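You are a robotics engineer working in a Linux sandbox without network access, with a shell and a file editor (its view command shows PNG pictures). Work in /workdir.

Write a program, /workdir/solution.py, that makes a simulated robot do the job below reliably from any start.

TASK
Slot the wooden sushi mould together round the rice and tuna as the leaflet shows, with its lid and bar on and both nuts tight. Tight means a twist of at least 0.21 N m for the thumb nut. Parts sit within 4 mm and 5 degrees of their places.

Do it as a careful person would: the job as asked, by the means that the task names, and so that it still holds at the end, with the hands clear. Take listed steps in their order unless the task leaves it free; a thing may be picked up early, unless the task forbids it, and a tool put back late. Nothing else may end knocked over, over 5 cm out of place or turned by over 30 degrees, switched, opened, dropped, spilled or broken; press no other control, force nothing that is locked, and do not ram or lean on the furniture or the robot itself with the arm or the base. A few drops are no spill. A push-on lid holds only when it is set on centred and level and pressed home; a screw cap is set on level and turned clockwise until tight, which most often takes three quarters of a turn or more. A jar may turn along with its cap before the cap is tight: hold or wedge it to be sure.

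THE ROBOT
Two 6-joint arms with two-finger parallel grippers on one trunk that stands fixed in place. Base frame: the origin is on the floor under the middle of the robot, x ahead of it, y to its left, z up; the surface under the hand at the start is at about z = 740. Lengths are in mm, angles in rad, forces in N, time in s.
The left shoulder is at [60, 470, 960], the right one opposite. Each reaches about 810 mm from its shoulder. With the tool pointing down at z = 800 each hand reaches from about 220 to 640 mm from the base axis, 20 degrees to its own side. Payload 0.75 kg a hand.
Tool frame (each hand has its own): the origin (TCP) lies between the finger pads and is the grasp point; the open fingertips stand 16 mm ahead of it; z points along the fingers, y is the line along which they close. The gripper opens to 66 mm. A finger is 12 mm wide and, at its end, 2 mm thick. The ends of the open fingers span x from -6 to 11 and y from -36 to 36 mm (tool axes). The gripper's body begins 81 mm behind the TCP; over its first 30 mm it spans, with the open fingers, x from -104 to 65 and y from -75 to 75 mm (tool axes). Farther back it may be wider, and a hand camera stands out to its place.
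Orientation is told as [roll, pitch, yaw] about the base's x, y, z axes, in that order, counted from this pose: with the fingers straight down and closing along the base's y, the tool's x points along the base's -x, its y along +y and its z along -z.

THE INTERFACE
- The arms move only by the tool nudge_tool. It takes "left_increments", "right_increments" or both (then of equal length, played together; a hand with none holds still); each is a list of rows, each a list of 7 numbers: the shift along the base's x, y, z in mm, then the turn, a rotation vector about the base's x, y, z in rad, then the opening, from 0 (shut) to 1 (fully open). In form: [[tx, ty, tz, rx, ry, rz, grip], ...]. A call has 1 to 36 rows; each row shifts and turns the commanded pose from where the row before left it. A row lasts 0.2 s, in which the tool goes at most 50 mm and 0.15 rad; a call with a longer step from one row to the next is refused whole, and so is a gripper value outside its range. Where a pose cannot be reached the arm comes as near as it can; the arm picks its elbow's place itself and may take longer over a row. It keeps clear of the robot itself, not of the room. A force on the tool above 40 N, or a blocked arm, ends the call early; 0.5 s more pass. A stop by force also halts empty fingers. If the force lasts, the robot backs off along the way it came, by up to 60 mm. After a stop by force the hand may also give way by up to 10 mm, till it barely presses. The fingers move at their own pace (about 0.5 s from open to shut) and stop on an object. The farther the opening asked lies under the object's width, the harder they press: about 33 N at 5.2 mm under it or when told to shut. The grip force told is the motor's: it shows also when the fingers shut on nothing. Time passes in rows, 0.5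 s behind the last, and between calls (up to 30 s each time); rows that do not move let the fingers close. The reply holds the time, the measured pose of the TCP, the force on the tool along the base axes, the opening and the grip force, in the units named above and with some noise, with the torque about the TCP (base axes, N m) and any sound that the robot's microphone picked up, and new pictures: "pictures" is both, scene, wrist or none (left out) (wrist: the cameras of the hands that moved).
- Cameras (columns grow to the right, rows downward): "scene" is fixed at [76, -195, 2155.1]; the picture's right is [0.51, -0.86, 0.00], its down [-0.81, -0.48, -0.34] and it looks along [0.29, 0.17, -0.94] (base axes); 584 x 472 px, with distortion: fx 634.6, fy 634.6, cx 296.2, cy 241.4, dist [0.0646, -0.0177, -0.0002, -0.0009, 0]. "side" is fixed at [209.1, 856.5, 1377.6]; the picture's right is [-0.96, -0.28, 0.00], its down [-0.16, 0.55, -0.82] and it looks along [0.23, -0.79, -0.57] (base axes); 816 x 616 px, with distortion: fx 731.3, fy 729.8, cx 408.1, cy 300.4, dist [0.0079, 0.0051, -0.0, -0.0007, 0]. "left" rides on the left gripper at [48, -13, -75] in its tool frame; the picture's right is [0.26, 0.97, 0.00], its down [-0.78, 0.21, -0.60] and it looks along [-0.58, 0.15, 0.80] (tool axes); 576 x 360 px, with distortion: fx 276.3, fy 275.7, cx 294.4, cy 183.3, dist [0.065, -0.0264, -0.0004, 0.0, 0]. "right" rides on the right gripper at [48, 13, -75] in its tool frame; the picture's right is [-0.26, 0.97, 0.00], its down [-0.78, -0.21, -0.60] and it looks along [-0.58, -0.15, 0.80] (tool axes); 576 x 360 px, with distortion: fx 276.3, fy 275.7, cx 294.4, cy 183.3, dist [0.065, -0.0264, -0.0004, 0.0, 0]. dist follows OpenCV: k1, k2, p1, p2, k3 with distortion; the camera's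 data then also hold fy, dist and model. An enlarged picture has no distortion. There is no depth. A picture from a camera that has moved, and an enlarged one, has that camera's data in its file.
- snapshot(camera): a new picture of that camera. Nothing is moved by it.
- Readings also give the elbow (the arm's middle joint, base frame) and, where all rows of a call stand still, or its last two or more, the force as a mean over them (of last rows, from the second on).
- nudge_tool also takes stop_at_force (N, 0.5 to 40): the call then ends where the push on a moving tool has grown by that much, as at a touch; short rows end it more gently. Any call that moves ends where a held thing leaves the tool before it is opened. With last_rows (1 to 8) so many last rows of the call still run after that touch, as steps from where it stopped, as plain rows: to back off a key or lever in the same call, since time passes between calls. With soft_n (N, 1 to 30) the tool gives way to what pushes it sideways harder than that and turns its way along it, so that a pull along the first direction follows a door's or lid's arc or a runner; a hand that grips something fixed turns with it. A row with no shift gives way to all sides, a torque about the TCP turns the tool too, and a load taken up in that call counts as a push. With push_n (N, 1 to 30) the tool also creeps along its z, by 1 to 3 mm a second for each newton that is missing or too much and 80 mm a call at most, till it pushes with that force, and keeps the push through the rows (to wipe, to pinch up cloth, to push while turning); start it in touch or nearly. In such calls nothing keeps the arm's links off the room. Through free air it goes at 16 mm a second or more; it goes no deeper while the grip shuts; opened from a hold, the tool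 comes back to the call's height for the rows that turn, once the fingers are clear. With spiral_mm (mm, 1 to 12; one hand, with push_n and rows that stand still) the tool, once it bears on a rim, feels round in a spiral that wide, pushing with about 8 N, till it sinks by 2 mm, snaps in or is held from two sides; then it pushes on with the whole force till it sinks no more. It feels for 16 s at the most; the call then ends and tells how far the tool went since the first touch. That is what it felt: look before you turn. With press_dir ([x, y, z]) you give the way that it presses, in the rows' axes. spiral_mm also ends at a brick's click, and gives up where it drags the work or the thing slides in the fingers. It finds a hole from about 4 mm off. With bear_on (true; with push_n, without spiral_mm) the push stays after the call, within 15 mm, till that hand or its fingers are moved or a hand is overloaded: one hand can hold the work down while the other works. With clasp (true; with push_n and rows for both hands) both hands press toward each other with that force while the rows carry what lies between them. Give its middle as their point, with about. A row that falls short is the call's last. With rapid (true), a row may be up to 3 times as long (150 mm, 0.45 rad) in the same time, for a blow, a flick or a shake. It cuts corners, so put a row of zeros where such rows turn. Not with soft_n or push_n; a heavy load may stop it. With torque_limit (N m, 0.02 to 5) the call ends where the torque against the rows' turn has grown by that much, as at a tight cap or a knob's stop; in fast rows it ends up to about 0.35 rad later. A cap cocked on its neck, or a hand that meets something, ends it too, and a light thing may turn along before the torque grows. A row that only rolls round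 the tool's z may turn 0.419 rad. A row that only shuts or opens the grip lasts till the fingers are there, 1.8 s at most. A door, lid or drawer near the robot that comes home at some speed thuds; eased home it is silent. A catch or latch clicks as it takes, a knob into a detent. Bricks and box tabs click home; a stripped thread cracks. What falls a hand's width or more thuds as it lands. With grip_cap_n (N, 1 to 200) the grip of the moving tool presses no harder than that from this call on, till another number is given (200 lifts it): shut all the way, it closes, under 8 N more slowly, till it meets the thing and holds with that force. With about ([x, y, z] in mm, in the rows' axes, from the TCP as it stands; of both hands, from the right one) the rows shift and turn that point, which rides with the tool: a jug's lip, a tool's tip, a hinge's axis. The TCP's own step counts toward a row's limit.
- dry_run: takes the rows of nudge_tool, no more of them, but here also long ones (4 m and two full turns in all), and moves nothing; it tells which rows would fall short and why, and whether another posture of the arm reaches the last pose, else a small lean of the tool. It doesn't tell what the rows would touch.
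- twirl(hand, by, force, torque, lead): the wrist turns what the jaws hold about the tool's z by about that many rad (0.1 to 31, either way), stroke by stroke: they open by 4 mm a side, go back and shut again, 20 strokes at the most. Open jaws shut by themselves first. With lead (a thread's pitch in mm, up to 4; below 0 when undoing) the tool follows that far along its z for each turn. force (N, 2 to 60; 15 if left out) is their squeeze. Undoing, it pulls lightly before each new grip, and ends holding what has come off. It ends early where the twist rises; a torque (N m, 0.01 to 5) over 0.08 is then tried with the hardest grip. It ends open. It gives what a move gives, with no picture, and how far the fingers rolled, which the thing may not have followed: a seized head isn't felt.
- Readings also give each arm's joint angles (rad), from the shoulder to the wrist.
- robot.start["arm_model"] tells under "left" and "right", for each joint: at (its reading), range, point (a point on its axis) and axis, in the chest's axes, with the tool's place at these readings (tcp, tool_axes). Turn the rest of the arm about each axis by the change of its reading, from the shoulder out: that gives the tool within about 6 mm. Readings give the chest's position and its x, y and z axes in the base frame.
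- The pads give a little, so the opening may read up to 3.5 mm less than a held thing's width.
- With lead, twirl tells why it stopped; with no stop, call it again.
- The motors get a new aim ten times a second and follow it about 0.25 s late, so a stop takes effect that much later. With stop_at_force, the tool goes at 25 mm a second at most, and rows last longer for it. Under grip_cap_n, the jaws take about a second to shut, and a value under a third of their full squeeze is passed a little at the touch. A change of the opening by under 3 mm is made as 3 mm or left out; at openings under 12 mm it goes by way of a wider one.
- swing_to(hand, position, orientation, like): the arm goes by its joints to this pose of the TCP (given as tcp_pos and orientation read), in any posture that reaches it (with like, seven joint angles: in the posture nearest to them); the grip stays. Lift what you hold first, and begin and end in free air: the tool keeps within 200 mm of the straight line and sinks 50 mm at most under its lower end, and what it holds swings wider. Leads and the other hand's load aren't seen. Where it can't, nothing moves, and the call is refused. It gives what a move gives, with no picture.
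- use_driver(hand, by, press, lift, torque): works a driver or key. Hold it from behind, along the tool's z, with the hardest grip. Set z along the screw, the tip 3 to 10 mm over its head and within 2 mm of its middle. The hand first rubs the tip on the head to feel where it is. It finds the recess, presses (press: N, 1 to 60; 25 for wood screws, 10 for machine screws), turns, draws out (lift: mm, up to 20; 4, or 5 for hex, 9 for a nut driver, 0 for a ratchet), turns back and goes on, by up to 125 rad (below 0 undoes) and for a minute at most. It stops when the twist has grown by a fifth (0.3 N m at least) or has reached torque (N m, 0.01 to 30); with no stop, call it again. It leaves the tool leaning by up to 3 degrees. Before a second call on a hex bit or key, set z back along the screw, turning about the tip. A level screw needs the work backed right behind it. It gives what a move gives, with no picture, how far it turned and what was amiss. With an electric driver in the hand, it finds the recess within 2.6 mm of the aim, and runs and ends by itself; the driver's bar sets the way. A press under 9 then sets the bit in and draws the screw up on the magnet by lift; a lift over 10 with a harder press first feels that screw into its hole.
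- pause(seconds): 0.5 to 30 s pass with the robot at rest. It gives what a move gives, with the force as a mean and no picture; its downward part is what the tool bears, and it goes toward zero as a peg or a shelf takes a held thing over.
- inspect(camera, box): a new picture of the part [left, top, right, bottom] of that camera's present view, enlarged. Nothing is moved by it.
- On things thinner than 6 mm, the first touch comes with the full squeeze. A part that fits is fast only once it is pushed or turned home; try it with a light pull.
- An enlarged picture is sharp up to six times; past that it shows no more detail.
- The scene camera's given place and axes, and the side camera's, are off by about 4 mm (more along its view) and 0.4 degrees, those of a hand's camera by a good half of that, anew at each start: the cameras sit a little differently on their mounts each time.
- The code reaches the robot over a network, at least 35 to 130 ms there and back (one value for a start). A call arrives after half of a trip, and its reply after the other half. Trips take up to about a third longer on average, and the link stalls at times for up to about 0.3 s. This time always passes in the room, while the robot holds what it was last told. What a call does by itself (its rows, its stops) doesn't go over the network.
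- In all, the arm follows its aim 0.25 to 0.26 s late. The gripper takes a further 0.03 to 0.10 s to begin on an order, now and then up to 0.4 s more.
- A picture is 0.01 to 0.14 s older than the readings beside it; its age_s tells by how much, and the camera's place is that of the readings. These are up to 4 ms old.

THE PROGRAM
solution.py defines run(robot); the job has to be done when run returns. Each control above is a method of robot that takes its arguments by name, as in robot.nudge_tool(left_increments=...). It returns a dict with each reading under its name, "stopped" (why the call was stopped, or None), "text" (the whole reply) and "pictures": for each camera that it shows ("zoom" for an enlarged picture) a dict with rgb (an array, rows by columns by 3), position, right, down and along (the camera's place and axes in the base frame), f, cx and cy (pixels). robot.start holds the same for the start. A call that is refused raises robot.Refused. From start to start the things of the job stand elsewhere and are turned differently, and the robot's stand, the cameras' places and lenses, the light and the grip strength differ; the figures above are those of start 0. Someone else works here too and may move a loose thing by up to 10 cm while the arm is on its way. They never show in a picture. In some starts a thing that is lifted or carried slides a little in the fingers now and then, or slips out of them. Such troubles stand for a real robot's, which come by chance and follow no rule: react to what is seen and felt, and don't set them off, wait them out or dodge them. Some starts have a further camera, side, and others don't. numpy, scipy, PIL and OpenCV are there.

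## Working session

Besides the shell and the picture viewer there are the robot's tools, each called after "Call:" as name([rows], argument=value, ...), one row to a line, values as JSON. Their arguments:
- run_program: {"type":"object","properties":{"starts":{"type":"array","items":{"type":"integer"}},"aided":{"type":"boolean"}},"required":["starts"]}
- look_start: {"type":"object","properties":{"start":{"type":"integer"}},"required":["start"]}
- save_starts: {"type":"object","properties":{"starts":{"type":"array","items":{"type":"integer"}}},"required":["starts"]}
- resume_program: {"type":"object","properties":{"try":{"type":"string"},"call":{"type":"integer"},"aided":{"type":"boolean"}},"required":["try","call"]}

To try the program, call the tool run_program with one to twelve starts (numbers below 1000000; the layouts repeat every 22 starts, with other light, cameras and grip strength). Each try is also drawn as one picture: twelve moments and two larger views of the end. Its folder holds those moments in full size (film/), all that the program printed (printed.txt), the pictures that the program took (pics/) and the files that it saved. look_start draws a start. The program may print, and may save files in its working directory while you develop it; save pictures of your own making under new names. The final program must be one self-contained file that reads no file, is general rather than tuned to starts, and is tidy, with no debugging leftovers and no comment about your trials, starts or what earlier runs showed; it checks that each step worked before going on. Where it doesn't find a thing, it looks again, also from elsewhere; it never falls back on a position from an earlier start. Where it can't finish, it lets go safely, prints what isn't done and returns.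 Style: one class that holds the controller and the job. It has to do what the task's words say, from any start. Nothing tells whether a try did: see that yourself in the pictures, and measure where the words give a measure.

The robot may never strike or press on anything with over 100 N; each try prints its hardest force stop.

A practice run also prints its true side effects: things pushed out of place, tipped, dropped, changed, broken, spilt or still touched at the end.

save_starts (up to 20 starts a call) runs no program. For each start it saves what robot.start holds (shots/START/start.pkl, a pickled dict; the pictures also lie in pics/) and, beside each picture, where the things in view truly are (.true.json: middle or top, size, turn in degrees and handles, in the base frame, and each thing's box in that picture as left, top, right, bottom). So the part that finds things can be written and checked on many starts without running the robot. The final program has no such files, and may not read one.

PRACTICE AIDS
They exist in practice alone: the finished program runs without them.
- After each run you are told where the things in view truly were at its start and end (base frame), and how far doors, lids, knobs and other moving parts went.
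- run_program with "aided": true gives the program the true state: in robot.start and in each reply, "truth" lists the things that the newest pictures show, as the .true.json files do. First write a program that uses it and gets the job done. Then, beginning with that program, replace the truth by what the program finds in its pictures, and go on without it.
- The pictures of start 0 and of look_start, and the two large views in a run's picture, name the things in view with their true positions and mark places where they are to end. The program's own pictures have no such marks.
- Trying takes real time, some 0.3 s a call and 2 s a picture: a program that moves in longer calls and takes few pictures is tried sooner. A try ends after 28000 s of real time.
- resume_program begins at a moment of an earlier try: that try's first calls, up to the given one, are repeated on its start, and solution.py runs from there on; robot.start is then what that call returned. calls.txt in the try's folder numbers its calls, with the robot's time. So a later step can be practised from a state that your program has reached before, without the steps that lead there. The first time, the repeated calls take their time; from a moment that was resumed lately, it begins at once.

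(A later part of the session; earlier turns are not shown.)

```bash
cd /workdir; sed -n 800,1180p dev/main.py
```

```text
    def whole_edges(self, view, camera, part):
        """The visible edges of a part and of all that is fitted to it, as if they were one solid's."""
        blockers = self.blockers(camera)
        found = self.visible_edges(view, camera, part, blockers)
        for each in self.parts:
            if each.parent is part and each.done:
                edges, frame = self.visible_edges(view, camera, each, blockers), self.relation(part, each)[0]
                found = np.r_[found, np.c_[apply(frame, edges[:, :3]), edges[:, 3:6] @ frame[:3, :3].T,
                                           edges[:, 6] + found[:, 6].max(initial=0) + 1, edges[:, 7] + 0.3]]
        return found

    def match(self, view, camera, parts, edges):
        """Fits these parts together; takes in those that the picture bears out, and returns them."""
        while parts:
            frames, steps = self.relations(camera, parts)
            doubt = steps @ self.doubt @ steps.T + block_diag(*[spread(0.1, 0.05)] * len(parts))
            fit = fit_edges(view, frames, edges, doubt, self.random)
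            self.note(view, camera, parts, frames, edges, fit)
            # The base and what is on it stand or fall together.
            mould = np.array([len(each) * (self.base in (part, part.parent)) for part, each in zip(parts, edges)])
            good = (fit.support > 0.45) | [part is self.base for part in parts]
            good &= (mould == 0) | (fit.support @ mould > 0.43 * mould.sum())
            if good.all():
                self.correct(camera, parts, fit, doubt)
                break
            parts, edges = (list(itertools.compress(each, good)) for each in (parts, edges))
        return parts

    def examine(self, view, camera, parts):
        """Fits all of these parts that show well enough; returns those found, and those missed."""
        blockers = self.blockers(camera)
        edges = [self.visible_edges(view, camera, part, blockers) for part in parts]
        shown = [len(each) >= 15 for each in edges]
        parts, edges = (list(itertools.compress(each, shown)) for each in (parts, edges))
        found = self.match(view, camera, parts, edges)
        return found, [part for part in parts if part not in found]

    def find_fingertips(self, arm, view):
        """Learns how the camera sits on the open hand."""
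        tips = self.add_node('fingertips', arm, np.eye(4), spread(0.05, 0.01), model=fingers(FULL_GAP))
        edges = self.visible_edges(view, arm.camera, tips, [])
        return self.match(view, arm.camera, [tips], [edges[edges[:, 2] > -15]])

    def note(self, *a):
        pass

    def log(self, *a):
        pass

    def film(self, *a):
        pass

    def photograph(self, camera, points=None):
        """A new picture, enlarged round these points."""
        lens = camera.lens
        middle, half = lens.size / 2, lens.size / 2
        if points is not None:
            pixels = project(lens, apply(inverse(self.where(camera)), points)).clip(0, lens.size)
            half = half * np.clip((np.ptp(pixels, axis=0) / lens.size).max() + 0.03, 1 / 6, 1)
            middle = ((pixels.min(0) + pixels.max(0)) / 2).clip(half, lens.size - half)
        box = [int(each) for each in (*(middle - half), *(middle + half))]
        return make_view(self.robot.inspect(camera=camera.name, box=box)['pictures']['zoom'])

    def corners(self, parts, margin=0):
        return np.concatenate([apply(self.where(part), part.model.box + margin * SIGNS) for part in parts])

    def reconsider(self, view, camera, part, doubt):
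        """Whether the picture shows the part; None if too little of it is in view.

        The part is taken to have shifted, within this doubt, if that fits clearly better.
        """
        edges = [self.whole_edges(view, camera, part)]
        if len(edges[0]) < 15:
            return None
        frames, steps = self.relations(camera, [part])
        known = steps @ self.doubt @ steps.T + spread(0.1, 0.05)
        stayed, shifted = (fit_edges(view, frames, edges, known + doubt * share, self.random) for share in (0.01, 1))
        self.note(view, camera, [part], frames, edges, stayed)
        self.note(view, camera, [part], frames, edges, shifted)
        best, still = max(stayed.support[0], shifted.support[0]), bool(stayed.support[0] > 0.45)
        unsure = part in self.loose() and part.parent is self.board and best < 0.7
        if unsure and self.displaced(part, [(camera, view)], best):
            return False
        if shifted.support[0] < max(FAIR, stayed.support[0] + (0.15 if still else 0.1)) or len(edges[0]) < 30:
            if part.parent is not camera.parent or camera is self.scene:
                self.match(view, camera, [part], edges)
            return still
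        self.loosen(part, doubt)
        self.correct(camera, [part], shifted, known + doubt)
        self.loosen(part, doubt / 30)
        return True

    def look(self, camera, points=None):
        """Corrects all parts by a new picture; returns those that it should show and doesn't."""
        return self.examine(self.photograph(camera, points), camera, self.parts)[1]

    def sight(self, camera, part, doubt, points=None):
        """Corrects all parts by a new picture; tells whether it shows this one, which may have shifted."""
        view = self.photograph(camera, points)
        self.examine(view, camera, [each for each in self.parts if part not in (each, each.parent)])
        return self.reconsider(view, camera, part, doubt)

    # -------------------------------------------------------------- searching

    def free_pixels(self, view, camera):
        """The pixels that show the table or the board, for all that is known."""
        frame, pixels = self.where(camera), np.dstack(np.meshgrid(*(np.arange(2, size, 4) for size in view.size)))
        rays = np.dstack([(pixels - view.centre) / view.f, np.ones(pixels.shape[:2])]).reshape(-1, 3) @ frame[:3, :3].T
        points = frame[:3, 3] + rays * (TABLE + 1 - frame[2, 3]) / rays[:, 2:].clip(max=-0.01)
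        solids = [(model, back, margin + 1) for owner, model, back, margin in self.blockers(camera)
                  if owner.parent not in self.lost] + [(DECK, np.eye(4), 0)]
        solids += [(DESK, inverse(lifted(self.where(self.board), -15)), 0)] if self.board in self.parts else []
        hidden = np.any([hides(model, apply(back, frame[:3, 3]), apply(back, points), margin)
                         for model, back, margin in solids], 0)
        return cv2.resize(1 - hidden.reshape(pixels.shape[:2]).astype(np.float32), tuple(view.size))

    def relief(self, *but):
        """The height of all that is known over each cell of the table, but for these parts."""
        heights = np.zeros(GRID.shape[:2], np.float32)
        for model, frame in self.obstacles(*but):
            corners = apply(frame, model.box)[:, :2]
            near = ((GRID >= corners.min(0)) & (GRID <= corners.max(0))).all(-1)
            heights[near] = np.maximum(heights[near], tops(model, frame, GRID[near]))
        return heights

    def overview(self, camera):
        """Corrects the known parts by a new picture of the table, and returns it."""
        points = np.array([[x, y, TABLE] for x in (190, 740) for y in (-600, 600)]) if camera is self.scene else None
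        view = self.photograph(camera, points)
        self.examine(view, camera, [part for part in self.parts if part.parent not in self.lost])
        view.frame, view.free = self.where(camera), self.free_pixels(view, camera)
        return view

    def clues(self, view, part):
        """Where the colours of an overview may show the part."""
        look, last, found = LOOKS[part.name], heading(self.where(part)[:, 0]), []
        pixels = view.free * likeness(view, view.frame, view.free, look.colour)
        for quarters in look.lies:
            length, width, height = part.model.size[[0, 2, 1] if quarters % 2 else [0, 1, 2]]
            top = (height if quarters else look.top) + 5 * (part is not self.board)
            cells, odds = from_above(view, view.frame, pixels, top), 0.8 if quarters and part.name != 'nut' else 1
            found += [Record(score=score * odds, place=np.array([x, y, TABLE]), turn=last + wrap(turn - last, np.pi),
                             quarters=quarters, scatter=7)
                      for score, x, y, turn in blots(cells, length, width, part.name == 'nut' and quarters % 2 == 0)]
        found.sort(key=lambda clue: -clue.score)
        self.log('  clues', part.name, [(round(float(c.score), 2), c.place[:2].round().tolist(), c.quarters) for c in found[:4]])
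        return [clue for clue in found[:6] if clue.score > max(0.14, 0.5 * found[0].score)]

    def rests(self, part, places, turns):
        """The poses in which the part comes to rest on all else, from these turns with its middle over these places."""
        relief = self.relief(part, *(each for each in self.parts if each.parent is part))
        turns = np.broadcast_to(turns, (len(places), 3, 3))
        return settle(part.model, places, turns, -widened(-relief, CELL), self.random)

    def restings(self, part, clues, views):
        """Unlike poses in which the part may rest near the clues: their own, then others as the colours favour them."""
        model, look, count = part.model, LOOKS[part.name], 1200 // len(clues)
        starts = [[*clue.place, clue.quarters * np.pi / 2, 0, clue.turn] for clue in clues]
        for clue, start in zip(clues, list(starts)):
            scatter = (*[clue.scatter] * 3, 0.35, 0.1, 2 * clue.scatter / model.size[0])
            more = start + self.random.standard_normal((count, 6)) * scatter
            more[:, 3] += (self.random.choice(look.lies, count) - clue.quarters) * np.pi / 2
            starts += list(more)
        places, angles = np.hsplit(np.array(starts), 2)
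        frames = self.rests(part, places, Rotation.from_euler('xyz', angles).as_matrix())
        turns, middles, scores = frames[:, :3, :3], frames[:, :3] @ (*model.middle, 1), np.zeros(len(frames))
        points = 0.85 * (model.stuff - model.middle) @ turns.transpose(0, 2, 1) + middles[:, None]
        for view in views:
            pixels = project(view, apply(inverse(view.frame), points))
            colours = sample(likeness(view, view.frame, view.free, look.colour), pixels)
            areas = np.abs(unit(view.frame[:3, 3] - middles[0]) @ turns) @ (1 / model.size)
            scores += (colours.mean(1) - 0.2).clip(0) * areas
        scores[:len(clues)] = np.inf
        ends = turns[..., 0] * (model.size[0] - model.size[1]) / 2
        marks = np.stack([middles * (1, 1, 3), ends * (1, 1, 3), 70 * turns[..., 2]], 1)
        left = np.array([lie(frame) in look.lies for frame in frames])
        for index in np.argsort(-scores, kind='stable'):
            if left[index]:
                left &= norm(marks - marks[index]).max(1) > 15
                yield frames[index]

    def lying(self, part, frame, lean=0.0):
        """A guess that the part lies about so, as (parent, pose there, doubt); the more it leans, the less sure."""
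        lean = max(lean, min(0.25 * leaning(frame) + 0.08 * bool(lie(frame)), 0.12))
        middle, half = apply(frame, part.model.middle), part.model.size[0] / 2
        across = carried(inverse(pose(middle, Z * heading(frame[:, 0]))) @ frame)
        turns = 0.01 + np.array([lean, lean * min(40 / half, 1), np.clip(6 / half, 0.05, 0.12)])
        doubt = across @ spread((7, 5, 0.5 + 20 * lean), np.degrees(turns)) @ across.T
        return self.board, inverse(self.where(self.board)) @ frame, doubt

    def weigh(self, part, sights):
        """Corrects the part by each of these pictures in turn; returns the share of its edges that they bear out."""
        borne, shown = 0, 10
        for camera, view in sights:
            edges = [self.whole_edges(view, camera, part)]
            if len(edges[0]) >= 15:
                frames, steps = self.relations(camera, [part])
                doubt = steps @ self.doubt @ steps.T + spread(0.1, 0.05)
                fit = fit_edges(view, frames, edges, doubt, self.random)
                borne, shown = borne + fit.support[0] * len(edges[0]), shown + len(edges[0])
                if borne < 0.36 * shown:
                    break
                if fit.support[0] > 0.4:
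                    self.correct(camera, [part], fit, doubt)
        return borne / shown

    def trial(self, part, guess, sights):
        """What these pictures make of a guess at the part's pose. What is known stays as it is."""
        kept = self.state.copy(), self.doubt.copy(), part.parent, part.rest
        self.place(part, *guess)
        merit = self.weigh(part, sights)
        frame, steps = self.relation(part.parent, part)
        found = Record(merit=merit, guess=(part.parent, frame, steps @ self.doubt @ steps.T), frame=self.where(part),
                       sights=sights)
        self.state, self.doubt, part.parent, part.rest = kept
        return found

    def sights(self, cameras, points):
        return [(camera, self.photograph(camera, points)) for camera in cameras]

    def search_near(self, part, clues, view, closely):
        """The best find near these clues from an overview; looking closely, both hands' cameras help."""
        cameras, views, place = [self.scene], [view], clues[0].place
        if closely:
            for arm in sorted(self.arms, key=lambda each: norm(each.shoulder - place)):
                self.look_from(arm, place + 40 * Z)
            cameras += [arm.camera for arm in self.arms]
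            views += [self.overview(arm.camera) for arm in self.arms]
            clues = clues + [clue for each in views[1:] for clue in self.clues(each, part)[:2]
                             if norm(clue.place - place) < 100]
        if part is self.board:
            frames = [level(part.model, clue.place, clue.turn) for clue in clues]
            guesses = [(None, frame, spread((20, 20, 2), (0.2, 0.2, 3))) for frame in frames]
        else:
            frames = list(itertools.islice(self.restings(part, clues, views), 200 if closely else 10))
            guesses = [self.lying(part, frame, 0.08 * closely) for frame in frames]
        if part.parent:
            seats = [self.where(self.base) @ seat.goal for seat in self.free_seats(part)]
            guesses[:0] = [self.lying(part, frame, 0.1) for frame in (self.where(part), *seats)
                           if min(norm(frame[:2, 3] - clue.place[:2]) for clue in clues) < 80]
        points = np.concatenate([apply(frame, part.model.box + 20 * SIGNS) for frame in frames[:40]])
        sights, finds = self.sights(cameras, points), []
        for guess in guesses:
            finds.append(self.trial(part, guess, sights))
            best = max(finds, key=lambda find: find.merit)
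            if best.merit > SURE and (len(finds) > 15 if closely else not lie(best.frame)):
                break
        self.log('  searched', len(finds), finds.index(best), np.sort([find.merit for find in finds])[::-1][:6].round(2).tolist())
        for _ in range(3 * (part is not self.board)):
            twins = [self.trial(part, self.lying(part, frame, 0.04 * closely), sights)
                     for frame in self.twins(part, best.frame)]
            before, best = best, max([best, *twins], key=lambda find: find.merit)
            if best.merit < before.merit + 0.03:
                break
        return best

    def twins(self, part, frame):
        """Poses that look much like this one: shifted along its long edges, turned over, or tipped the other way."""
        middle = frame @ pose(part.model.middle)
        along = np.outer((-0.2, -0.1, 0.1, 0.2), part.model.size[0] * frame[:3, 0])
        nudges = 12 * np.array([X, -X, Y, -Y])
        rests = self.rests(part, middle[:3, 3] + np.r_[along, nudges], frame[:3, :3])
        found = [*(pose(shift) @ frame for shift in along), middle @ pose(turn=X * np.pi) @ pose(-part.model.middle),
                 *rests[:4], *(pose(-nudge) @ each for nudge, each in zip(nudges, rests[4:]))]
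        return [each for each in found if lie(each) in LOOKS[part.name].lies]

    def search(self, part, clues, view, closely):
        """Follows up the clues to a lost part, the best first, and takes the best find if it will do."""
        finds = []
        while clues and not any(find.merit > SURE for find in finds):
            best = max(clues, key=lambda clue: clue.score)
            near = [clue for clue in clues if norm(clue.place - best.place) < 30 + clue.scatter + best.scatter]
            clues = [clue for clue in clues if clue not in near]
            finds.append(self.search_near(part, near, view, closely))
            finds[-1].worth = finds[-1].merit + best.score / 3
            if closely:
                self.park_both()
            self.log('  find', finds[-1].merit, best.score, apply(finds[-1].frame, part.model.middle), finds[-1].frame[:3, 2].round(2).tolist())
        found = max((find for find in finds if find.merit > FAIR), key=lambda find: find.worth, default=None)
        if found:
            self.place(part, *found.guess)
            self.weigh(part, found.sights[:1])
            self.lost.remove(part)
            self.parts, part.doubtful = sorted([*self.parts, part], key=rank), not closely and lie(found.frame) > 0
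            self.log('FOUND', part.name, 'closely' * closely, apply(self.where(part), part.model.middle), 'merit', found.merit, 'up', self.where(part)[:3, 2].round(2).tolist(), self.versus(part))
            self.film(part)

    def displaced(self, part, sights, merit):
        """Whether the pictures fit the part clearly better than with this merit when it is shifted along its length."""
        frame = self.where(part)
        finds = [self.trial(part, self.lying(part, frame @ pose(X * part.model.size[0] * share)), sights)
                 for share in np.linspace(-0.4, 0.4, 9)]
        self.log('  displaced?', merit, [(round(float(f.merit), 2), round(offset(frame, f.frame)[0])) for f in finds if f.merit > merit - 0.05])
        return any(find.merit > max(merit + 0.04, FAIR) and abs(offset(frame, find.frame)[0]) > 10 for find in finds)

    def versus(self, *a):
        pass

    def lose(self, part):
        self.log('LOST', part.name)
        self.attach(part, self.board)
        self.parts.remove(part)
        part.seat, part.done = None, False
        self.lost = sorted([*self.lost, part], key=rank)

    # -------------------------------------------------------------- moving

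    def other(self, arm):
        return self.right if arm is self.left else self.left

    def aim(self, arm, hand, near=None):
        """The joint readings at which the hand truly has this pose."""
        local = inverse(self.where(arm.parent)) @ hand @ inverse(moved(arm.rest, self.state[arm.slot]))
        return solve(arm.chain, local, near) - self.state[arm.bias]

    def take(self, reply):
        """Takes in a move's reply; the farther a hand has gone, the less is known of its place."""
        self.reply = reply
        for arm in self.arms:
            before = arm.reading
            self.read(arm)
            gone = norm(offset(before, arm.reading) * np.repeat((1, 150), 3))
            kept = np.exp(-(gone + 15 * (gone > 0.3)) / 400)
            self.state[arm.slot] *= kept
            self.doubt[arm.slot] *= kept
            self.doubt[:, arm.slot] *= kept
            self.loosen(arm, (1 - kept ** 2) * WANDER)

    def row(self, arm, frame):
        """The row that takes the commanded pose on to this one. The robot rounds rows to 0.1 mm and 0.01 degree."""
        shift = (frame - arm.sent)[:3, 3].round(1)
        turn = np.radians(np.degrees(rotvec(frame @ inverse(arm.sent))).round(2))
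        arm.sent = pose(arm.sent[:3, 3] + shift, (pose(turn=turn) @ arm.sent)[:3, :3])
        return [*shift.tolist(), *turn.tolist(), arm.grip]

    def send(self, commands, **options):
        """Plays joint commands, given for each arm that moves, as rows. False if they were cut short."""
        rows = {arm: [] for arm in commands}
        for angles in zip(*commands.values()):
            ends = [forward(arm.chain, each)[0] for arm, each in zip(commands, angles)]
            steps = [offset(arm.sent, end) for arm, end in zip(commands, ends)]
            count = int(max(max(norm(step[:3]) / 46, norm(step[3:]) / 0.14) for step in steps)) + 1
            for arm, start, step in zip(commands, [arm.sent for arm in commands], steps):
                rows[arm] += [self.row(arm, moved(start, step * (index + 1) / count)) for index in range(count)]
        for first in range(0, len(rows[arm]), 36):
            self.take(self.robot.nudge_tool(**options, **{
                arm.name + '_increments': each[first:first + 36] for arm, each in rows.items()}))
            if self.reply['stopped'] or 'out of reach' in self.reply['text']:
                for arm in commands:
                    self.lose_track(arm)
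                return False
        return True

    def lose_track(self, arm):
        """After a call that ends by itself, the commanded pose is known only to be near the measured one."""
        arm.target = arm.stuck = arm.angles
        arm.sent, arm.anchored = forward(arm.chain, arm.angles)[0], False

    def anchor(self, arm):
        """In free air, sets the commanded pose to what it is taken to be; the trim no longer has to make up for it."""
        frame = arm.parent.rest @ arm.sent
        self.take(self.robot.swing_to(
            hand=arm.name, position=frame[:3, 3].tolist(), like=np.insert(arm.angles, 2, 0).tolist(),
            orientation=Rotation.from_matrix(frame[:3, :3] @ DOWN).as_euler('xyz').tolist()))
        arm.anchored, arm.trim = True, arm.anchored_trim

    def commands(self, arm, path):
        """The commands that take the joints along the path in spite of their sag and friction."""
        commands, (lowest, highest) = [], arm.chain.limits.T
        path = np.clip(path, lowest + 0.04, highest - 0.04)
        for angles in path:
            ahead = (angles - arm.stuck) * arm.way
            back = ahead < -0.002
            arm.way, arm.stuck = np.where(back, -arm.way, arm.way), np.where(back | (ahead > 0), angles, arm.stuck)
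            commands.append((angles + arm.trim + arm.way * FRICTION).clip(lowest + 0.01, highest - 0.01))
            commands[-1][2] = max(commands[-1][2], LEAST_BEND)
        arm.target = path[-1]
        return commands

    def learn(self, arm, most):
        """Puts the joints' miss of their aim down to the arm's sag, up to so many rad."""
```

```bash
cd /workdir; sed -n 1180,1560p dev/main.py
```

```text
        """Puts the joints' miss of their aim down to the arm's sag, up to so many rad."""
        miss = (arm.target - arm.angles).clip(-most, most)
        arm.trim = (arm.trim + miss - 0.55 * miss.clip(-0.004, 0.004)).clip(-0.1, 0.1)
        if arm.anchored:
            arm.anchored_trim = arm.trim

    def follow(self, arm, path, learn=0.03, **options):
        """Takes the joints along a path; False if the arm was stopped."""
        done = self.send({arm: self.commands(arm, path)}, **options)
        self.learn(arm, learn * done)
        if arm.held and not self.holding(arm):
            raise Setback(f'the {arm.held.name} has slipped from the fingers')
        return done

    def line(self, arm, start, end, pace):
        """Joint angles from one set to another, with the hand's height changing evenly; pace is in mm a row."""
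        first, last = (forward(arm.chain, angles)[0] for angles in (start, end))
        swing = np.abs(end - start) @ (0.6, 0.4, 0.4, 0.6, 0.5, 0.6)
        count = int(max(norm(last[:3, 3] - first[:3, 3]), 300 * swing) / pace) + 1
        path = []
        for share in np.arange(1, count) / count:
            angles = start + share * (end - start)
            frame = forward(arm.chain, angles)[0]
            frame[2, 3] = first[2, 3] + share * (last[2, 3] - first[2, 3])
            path.append(solve(arm.chain, within_reach(frame), angles))
        return [*path, end]

    def go(self, arm, hand, pace=6.0, learn=0.03, **options):
        """Moves the hand straight on to a true pose nearby."""
        start, end = (forward(arm.chain, angles)[0]
                      for angles in (arm.target, self.aim(arm, self.reachable(arm, hand), arm.target)))
        step = offset(start, end)
        count, path = int(max(norm(step[:3]), 150 * norm(step[3:])) / pace) + 1, [arm.target]
        for share in np.arange(1, count + 1) / count:
            path.append(solve(arm.chain, moved(start, share * step), path[-1]))
        return self.follow(arm, path[1:], learn, **options)

    def glide(self, arm, hand, lead, learn=0.03):
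        """Comes to a pose from a little way off, slowly and with every joint sliding, which lands best."""
        end = self.aim(arm, hand, arm.angles)
        run = end - self.aim(arm, self.reachable(arm, pose(lead) @ hand), end)
        way = np.where(np.abs(run) > 0.002, np.sign(run), (1, 1, 1, -1, 1, 1))
        start = end - way * np.maximum(np.abs(run), RUN_UP)
        path = self.line(arm, arm.target, start, 10.0)
        count = max(10, round(norm(lead) / 3))
        return self.follow(arm, [*path, start, *np.linspace(start, end, count + 1)[1:]], learn)

    def wiggle(self, arm, hand, radius):
        """Moves the hand level in a rosette round a pose, which works a part past the edges that it rests on."""
        shifts = [radius * np.sin(4 * turn) * pose(turn=Z * turn)[:3, 0] for turn in np.linspace(0, 2 * np.pi, 33)[1:]]
        return self.follow(arm, [self.aim(arm, pose(shift) @ hand, arm.target) for shift in shifts], learn=0)

    def reachable(self, arm, hand):
        """The pose, drawn toward the shoulder if it lies beyond the arm's reach."""
        stand = self.where(arm.parent)
        return stand @ within_reach(inverse(stand) @ hand)

    def obstacles(self, *but):
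        """All that the arms must keep clear of, as (solid, pose)."""
        found = [(DECK, np.eye(4)), (ROOM, np.eye(4))]
        found += [(part.model, self.where(part)) for part in self.parts if part not in but]
        fixed = [(DESK, np.eye(4)), *self.clips] if self.board in self.parts else []
        return found + [(model, self.where(self.board) @ frame) for model, frame in fixed]

    def room(self, arm, angles, jaws, obstacles, load=()):
        """The arm's least clearance at these readings, with its load given as (solid, pose in the hand)."""
        solids = self.arm_solids(arm, angles, jaws)[:3]
        solids += [(model, solids[0][1] @ frame) for model, frame in load]
        backs = [(model, inverse(frame)) for model, frame in solids]
        return min(separation(model, other, back @ frame) - 4 * (model in (HAND_BODY, LINK))
                   for model, back in backs for other, frame in obstacles)

    def low_route(self, arm, start, end):
        """Poses that take a loaded hand from one to another, as low and as seldom over other things as can be."""
        joints = np.linspace(arm.angles, self.aim(arm, end), 12)
        headings = np.unwrap([heading(forward(arm.chain, angles)[0][:, 1]) for angles in joints])
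        yaw, share = headings[-1] - headings[0], np.linspace(0, 1, 25)
        tilt = rotvec(pose(turn=-Z * yaw) @ end @ inverse(start))
        turns = np.array([(pose(turn=Z * yaw * each) @ pose(turn=tilt * each) @ start)[:3, :3] for each in share])
        load = apply(self.relation(arm, arm.held)[0], arm.held.model.probes[::3])
        points = np.r_[load, fingers(round(arm.gap)).probes[::5], HAND_BODY.probes[::3], [WRIST]]
        points, relief = points @ turns.transpose(0, 2, 1), widened(self.relief(arm.held), 22)

        def judge(bends):
            curves = bent(np.r_[start[:2, 3], 0], np.r_[end[:2, 3], 200], bends, len(share))
            places = curves * (1, 1, 0)
            stages = (curves[..., 2] / 200 * (len(share) - 1)).round().astype(int).clip(0, len(share) - 1)
            swept = points[stages] + places[..., None, :]
            ground = over(relief, swept)
            places[..., 2] = (ground - swept[..., 2]).max(-1) + 25
            falls = places[..., 2] + swept[..., :len(load), 2].min(-1) - TABLE
            risks = falls / 40 + 4 * (ground[..., :len(load)] > self.where(self.board)[2, 3] + 12).mean(-1)
            risks += ((abs(norm(swept[..., -1, :] + places * Z - arm.shoulder) - 425) - 140).clip(0) / 10) ** 2
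            steps = norm(np.diff(places, axis=1)) + 100 * abs(np.diff(share[stages]) * yaw)
            return (steps * (risks[:, 1:] + risks[:, :-1])).sum(1), places, stages

        best = least(lambda bends: judge(bends)[0], np.full(6, 80.0), self.random)
        _, (places,), (stages,) = judge(best[None])
        places[[0, -1], 2] = np.maximum(places[[0, -1], 2], (start[2, 3], end[2, 3]))
        gone = np.r_[0, np.cumsum(norm(np.diff(places[:, :2], axis=0)) + 100 * abs(np.diff(share[stages]) * yaw))]
        places[:, 2] = (places[:, 2] - abs(gone[:, None] - gone)).max(1)
        return [pose(place, turn) for place, turn in zip(places, turns[stages])]

    def routes(self, arm, start, end):
        """Ways from one pose to another, as joint angles: for a load first a low one, then ever higher ones."""
        if arm.held:
            route = [arm.angles]
            for frame in self.low_route(arm, start, end):
                route.append(self.aim(arm, self.reachable(arm, frame), route[-1]))
            if np.abs(np.diff([*route, self.aim(arm, end)], axis=0)).max() < 1:
                yield route[1:]
        for rise in range(0, 181, 30):
            height = max(start[2, 3], end[2, 3]) + rise
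            up, down = (self.aim(arm, self.reachable(arm, lifted(frame, height - frame[2, 3])), near)
                        for frame, near in ((start, arm.angles), (end, self.aim(arm, end))))
            yield [up, *self.line(arm, up, down, 25)]
            if height > 1030:
                return

    def travel(self, arm, hand):
        """Takes the hand to a pose in free air, past whatever is in the way."""
        hand, obstacles = self.reachable(arm, hand), self.obstacles(arm.held) + self.arm_solids(self.other(arm))
        load, options = [(arm.held.model, self.relation(arm, arm.held)[0])] if arm.held else [], []
        for route in self.routes(arm, self.where(arm), hand):
            options.append((min(self.room(arm, angles, None, obstacles, load) for angles in route), route))
            if options[-1][0] > 18:
                break
        route = max(options, key=lambda option: option[0])[1]
        self.log('travel', arm.name, hand[:3, 3], 'room', round(max(o[0] for o in options)), 'try', len(options), np.array([(self.where(arm.parent) @ forward(arm.chain, q + self.state[arm.bias])[0])[:3, 3] for q in route[::4]]).round().astype(int).tolist() if arm.held else '')
        path = [arm.target]
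        for angles in route:
            path += self.line(arm, path[-1], angles, 32)
        if not self.follow(arm, path[1:] + self.line(arm, path[-1], self.aim(arm, hand), 14)):
            raise Setback(f'the {arm.name} arm was stopped on its way')
        if not arm.anchored:
            self.anchor(arm)

    def set_grip(self, arm, gap, squeeze=200):
        arm.grip = float(np.clip(gap / FULL_GAP, 0, 1))
        self.take(self.robot.nudge_tool(grip_cap_n=squeeze, **{
            arm.name + '_increments': [self.row(arm, arm.sent)] * (2 if gap else 8)}))

    def withdraw(self, arm):
        """Lifts the empty hand till its fingers have room to open fully, and opens them."""
        obstacles = self.obstacles()
        for rise in (45, 60, 75, 90):
            hand = self.reachable(arm, lifted(self.where(arm), rise))
            if self.room(arm, self.aim(arm, hand), fingers(FULL_GAP), obstacles) > 7:
                break
        self.go(arm, hand, pace=6)
        self.set_grip(arm, FULL_GAP)

    def view_pose(self, arm, target, azimuth, elevation, distance):
        """The hand's pose from which its camera sees the target just over the fingertips."""
        sight = -pose(turn=Z * azimuth)[:3, :3] @ (np.cos(elevation), 0, np.sin(elevation))
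        ray = arm.camera.rest[:3, :3] @ unit(Z - 0.2 * Y)
        turn = Rotation.align_vectors([sight, unit(np.cross(Z, sight))], [ray, Y], weights=[100, 1])[0].as_matrix()
        return pose(target - sight * distance - turn @ arm.camera.rest[:3, 3], turn)

    def stand_by(self, arm, hand):
        """Takes the open hand to this pose, unless it is there."""
        if norm(offset(self.where(arm), self.reachable(arm, hand)) * np.repeat((1, 150), 3)) > 30:
            arm.grip = 1.0
            self.travel(arm, hand)

    def look_from(self, arm, target):
        """Takes the hand to where its camera sees this point, and the scene camera still does."""
        obstacles, eye = self.obstacles() + self.arm_solids(self.other(arm)), self.where(self.scene)[:3, 3]
        options = []
        for swing, stance in itertools.product(np.linspace(-1.5, 1.5, 7), ((0.9, 330), (0.7, 450), (0.55, 600))):
            hand = self.view_pose(arm, target, heading(arm.shoulder - target) + swing, *stance)
            options.append((self.strain(arm, hand) + abs(swing) + stance[1] / 100 + self.random.random(), hand))
        for cost, hand in sorted(options, key=lambda option: option[0]):
            if cost < np.inf and self.feasible(arm, hand, FULL_GAP, obstacles, 24) and not any(
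                    hides(model, apply(inverse(frame), eye), apply(inverse(frame), [target]), 50)
                    for model, frame in self.arm_solids(arm, self.aim(arm, hand))):
                return self.stand_by(arm, hand)
        return self.park(arm)

    def park(self, arm):
        """Takes the hand back over the robot's deck, out of the scene camera's view of the table."""
        self.stand_by(arm, pinch((70, 190 * arm.side, 1010), -arm.side * np.pi / 2, 0))

    def park_both(self):
        first, second = sorted(self.arms, key=lambda each: each.side * self.where(each)[1, 3])
        with contextlib.suppress(Setback):
            self.park(first)
        self.park(second)
        self.park(first)

    def watch(self, arm):
        """Takes the hand to where its camera sees the other hand work at the mould."""
        self.stand_by(arm, self.view_pose(arm, apply(self.where(self.base), 60 * Z), arm.side, 0.6, 400))

    # -------------------------------------------------------------- choosing a grasp

    def strain(self, arm, hand, grace=0):
        """A cost for how far the arm must stretch or fold to have its hand at this pose."""
        away = norm(apply(hand, WRIST) - arm.shoulder)
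        return np.inf if away > STRETCH + grace else (max(away - 520, 300 - away, 0) / 30) ** 2

    def feasible(self, arm, hand, gap, obstacles, margin=1.5, blunt=4.5):
        """Whether the joints allow this pose with some play, and the arm touches nothing there."""
        angles, (lowest, highest) = self.aim(arm, hand), arm.chain.limits.T
        play = np.minimum(angles - lowest, highest - angles)
        return ((play > (0.2, 0.05, 0.3, 0.3, 0.2, 0.25)).all() and angles[4] > 0.3
                and self.room(arm, angles, fingers(gap, blunt), obstacles) > margin)

    def turns(self, seat):
        """The seat in each of the turns in which a part can go into it."""
        return [Record(**{**vars(seat), 'on': self.base, 'goal': seat.goal @ pose(turn=Z * spin), 'step': seat})
                for spin in spins(seat.kind)]

    def fittings(self, arm, hold, seat):
        """The turns of the seat that the arm reaches with a part that is held so, each with a cost."""
        if abs(hold[0, 3]) > 50 or seat.kind == 'nut' and hold[2, 2] > -0.997:
            return []
        base = self.where(self.base)
        costs = [(self.strain(arm, lifted(base @ turned.goal @ hold, seat.hover + 10)), turned)
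                 for turned in self.turns(seat)]
        return [(cost, turned) for cost, turned in costs if cost < np.inf]

    def drop(self, seat, hold):
        """From how high a part that is held so must be let go, for the fingertips to stay above the seat's floor."""
        return max(seat.floor - apply(seat.goal @ hold, fingers(12).probes)[:, 2].min(), 0)

    def fits_in(self, arm, part, seat, hold, width, margin=1.5):
        """Whether the seat is free, and the hand has room there to let go of the part, held across this width."""
        goal = self.where(seat.on) @ lifted(seat.goal, self.drop(seat, hold))
        free = all(separation(part.model, each.model, inverse(goal) @ self.where(each)) > 0
                   for each in self.loose() if each is not part)
        return free and self.feasible(arm, goal @ hold, width + RELEASE, self.obstacles(part), margin)

    def takes(self, arm, frame, grasp, others, spare=0):
        """Whether the arm has room for this grasp on a part that has this pose, among these other things."""
        return self.strain(arm, frame @ grasp.askew) < np.inf and all(
            self.feasible(arm, frame @ grasp.askew, gap, others, blunt=2.0) for gap in (grasp.gap + spare, grasp.width))

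    def plan(self, part, seat):
        """The arm and grasp that take the part to its seat, or failing that, nearer to it; None if none does.

        After grasps that have failed, the choice is partly by chance.
        """
        frame, others, options = self.where(part), self.obstacles(part), []
        for arm, quarters in itertools.product(self.arms, {0, lie(frame)}):
            for grasp in grasps(part.name, quarters):
                cost = grasp.cost + self.strain(arm, frame @ grasp.askew) + part.failures * self.random.random()
                if cost < np.inf and (frame @ grasp.askew)[2, 2] < 0.1:
                    goals = [(4 * DETOUR, 'aside'), *[(2 * DETOUR, 'over')] * grasp.aside] if quarters else [
                        (DETOUR, 'aside'), *self.fittings(arm, grasp.square, seat)]
                    options += [(cost + more, arm, grasp, goal) for more, goal in goals]
        takes = functools.lru_cache(maxsize=None)(lambda arm, grasp: self.takes(arm, frame, grasp, others))
        for cost, arm, grasp, goal in sorted(options, key=lambda option: option[0]):
            if takes(arm, grasp) and (
                    self.meeting(arm, part, grasp.square, grasp.width, seat) if goal == 'over' else
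                    self.free_spot(arm, part, grasp.square, grasp, seat) if goal == 'aside' else
                    self.fits_in(arm, part, goal, grasp.square, grasp.width)):
                self.log('PLAN', part.name, arm.name, 'cost', round(cost, 1), goal if isinstance(goal, str) else 'direct', grasp.square[:3, 3], 'pitch', round(grasp.pitch, 2), 'roll', grasp.roll, 'lie', grasp.quarters, 'gap', grasp.gap)
                return arm, grasp, goal == 'over'
        return None

    def meeting(self, giver, part, hold, width, seat):
        """An upright grasp for the other hand, and the part's pose in the air for it to take over; or None."""
        taker, obstacles = self.other(giver), self.obstacles(part)
        giving = [(fingers(width + OPENING), hold), (fingers(width), hold), (HAND_BODY, hold)]
        options = [(grasp.cost + DETOUR * (not self.fittings(taker, grasp.square, seat)), grasp)
                   for grasp in grasps(part.name) if not grasp.roll and abs(grasp.pitch) < 0.8]
        clear = (grasp for _, grasp in sorted(options, key=lambda option: option[0]) if all(
            separation(model, other, inverse(grasp.square) @ frame) > (25 if HAND_BODY in (model, other) else 4.5)
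            for model in (fingers(grasp.gap), fingers(grasp.width), HAND_BODY) for other, frame in giving))
        for grasp in itertools.islice(clear, 4):
            ways = np.array([hold[:3, 2] - grasp.square[:3, 2], hold[:3, 2] + grasp.square[:3, 2] + 0.01 * X])
            turn = Rotation.align_vectors([-Y * giver.side, -Z], unit(ways))[0].as_matrix()
            for scatter in np.linspace(0, 1, 25):
                step = scatter * self.random.standard_normal(6) * (40, 40, 20, 0.4, 0.4, 0.4)
                frame = pose((360, 0, 960) + step[:3], step[3:]) @ pose(turn=turn) @ pose(-grasp.square[:3, 3])
                taking = frame @ grasp.square
                if all(self.strain(arm, hand) < 1 and self.feasible(arm, hand, 50, obstacles, 20)
                       for arm, hand in ((giver, frame @ hold), (taker, taking), (taker, taking @ pose(-90 * Z)))):
                    return grasp, frame
        return None

    def pushes(self, part):
        """Ways to push a part past all else, the best first: through what point, which way, how far, to what pose."""
        frame, model = self.where(part), part.model
        flat, middle = level(model, Z, heading(frame[:, 0]), lie(frame))[:3, :3], apply(frame, model.middle)
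        # A part that leans on the board's edge is best pushed up on to it.
        downhill = frame[:3, :3] @ flat[2] * (1, 1, 0)
        leans = norm(downhill) > 0.1
        others, found = self.obstacles(part, *[self.board] * int(leans)), []
        for turn, length, aside in itertools.product(np.arange(48) * np.pi / 24, (35, 55, 75), (0, -0.42, 0.42)):
            way, lever = pose(turn=Z * turn)[:3, 0], aside * model.size[0] * flat[:, 0]
            face = 1 if aside else np.argmax(abs(way @ flat) / model.size)
            if part.name != 'nut' and abs(way @ flat)[face] < 0.88 or aside and model.size[0] < 100:
                continue
            swing = np.cross(lever, way) / (lever @ lever + model.size[0] ** 2 / 12)
            steps = [pose(middle + lever + way * gone + 3 * Z, swing * gone) @ pose(-middle - lever)
                     for gone in np.linspace(length, 8, 4)]
            if all(separation(model, other, inverse(step @ frame) @ place) > -1
                   for step in steps for other, place in others):
                place = apply(steps[0], middle)
                ends = apply(steps[0] @ frame, np.outer((-1, 1), X * HOLDS[part.name].reach))
                cost = length + 150 * leans * way @ unit(downhill) + norm(place - (430, 0, TABLE)) / 4 + 50 * abs(aside)
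                cost += 2 * max(min(norm(ends - arm.shoulder).min() for arm in self.arms), 580)
                found.append(Record(cost=cost + 20 * self.random.random(), through=middle + lever, way=way,
                                    length=length, place=place, turn=steps[0][:3, :3] @ flat))
        if found:
            places, turns = np.array([push.place for push in found]), np.array([push.turn for push in found])
            for push, end in zip(found, self.rests(part, places, turns)):
                push.end = end
        return sorted(found, key=lambda push: push.cost)

    def poking(self, places, turn):
        """Arms whose fingertips reach these places, each with the hand's poses there; the most upright first."""
        leans = sorted(itertools.product(np.linspace(-0.9, 0.9, 13), spins('nut')),
                       key=lambda lean: abs(lean[0]) + abs(wrap(lean[1], np.pi / 2)) / 2)
        for (pitch, spin), arm in itertools.product(leans, self.arms):
            tips = pinch((0, 0, 0), turn + spin, pitch) @ pose(-FINGERTIP)
            if all(self.strain(arm, pose(place) @ tips) < 5 for place in places[[0, -1]]):
                yield arm, [pose(place) @ tips for place in places]

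    def pushing(self, part, push, ground):
        """Arms, and the poses in which their shut fingers push a part so: from behind, or else bearing on its top."""
        frame, count = self.where(part), round(push.length / 2.5)
        places = push.through + np.outer(np.arange(-80, count) * 2.5, push.way)
        touch = np.argmax((abs(apply(inverse(frame), places) - part.model.middle) < part.model.size / 2 + 1).all(1))
        behind, above = places[touch - 10:touch + count].copy(), places[80:]
        by_handle = part.name == 'lid' and not lie(frame)
        behind[:, 2] = np.maximum(over(ground, behind[None])[0] + 3, (push.through[2] + 5) * by_handle)
        for arm, hands in self.poking(behind, heading(push.way)):
            gaps = np.array([separation(fingers(0), part.model, inverse(hand) @ frame) for hand in hands[:16]])
            if gaps.min() < -1.5 and gaps[0] > 5:
                hands = hands[np.argmax(gaps < 5) - 1:][:count + 4]
                yield arm, [lifted(hand, max(hands[3][2, 3] - 9 - hand[2, 3], 0)) for hand in hands]
        if part.name not in SQUEEZED and leaning(frame) < 0.1:
            above[:, 2] = tops(part.model, frame, above[:1]) - 3
            yield from self.poking(np.r_[above[:1] + 8 * Z, above], heading(push.way))

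    def shove(self, part):
        """Pushes a part that no hand can take to where one can, or failing that, elsewhere."""
        others, ground, pushes = self.obstacles(part), widened(self.relief(part), 8), self.pushes(part)
        plain = [grasp for grasp in grasps(part.name, lie(self.where(part))) if not grasp.roll and grasp.cost < 11]
        plain = [plain[index] for index in self.random.permutation(len(plain))[:24]]
        good = (push for push in pushes if any(
            self.strain(arm, push.end @ grasp.askew) < 5 and self.takes(arm, push.end, grasp, others, 6)
            for grasp in plain for arm in self.arms))
        ways = ((push, *way) for push in itertools.chain(good, pushes) for way in self.pushing(part, push, ground))
        for push, arm, hands in ways:
            if all(self.feasible(arm, hand, 0, others, blunt=2.0) for hand in hands[::3]):
                break
        else:
            raise Setback(f'no hand can take the {part.name}')
        back = inverse(self.where(part))
        self.log('SHOVE', part.name, arm.name, hands[0][:3, 3], hands[0][:3, 2], push.way * push.length, push.through - self.where(part)[:3, 3])
        self.watch(self.other(arm))
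        self.close_in(arm, part, back @ hands[0], 0)
        self.follow(arm, [self.aim(arm, self.where(part) @ back @ hand, arm.target) for hand in hands], 0.005)
        self.go(arm, pose(8 * Z - 8 * push.way) @ self.where(arm), pace=4)
        self.place(part, *self.lying(part, push.end))
        self.withdraw(arm)

    # -------------------------------------------------------------- taking and setting down

    def find_again(self, arm, part):
        """Makes sure through the hand's camera that a part is about where it is taken to be."""
        lean = leaning(self.where(part))
        if self.sight(arm.camera, part, NUDGED + spread((0, 0, 15 * lean), np.degrees(lean) / 2)) is False:
            part.doubtful = True
            raise Setback(f'the {part.name} is not where it was')

    def close_in(self, arm, part, hold, gap, back=Z):
        """Brings the open fingers round a part, looking on the way; hold is the hand's pose in the part's frame."""
        def hand(away=0):
            return pose(back * away) @ self.where(part) @ hold

        self.set_grip(arm, FULL_GAP)
        self.travel(arm, hand(90))
        self.find_again(arm, part)
        if self.strain(arm, hand(), 6) == np.inf or not self.feasible(arm, hand(), gap, self.obstacles(), -1):
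            raise Setback(f'the {part.name} has to be taken another way')
        self.set_grip(arm, gap)
```

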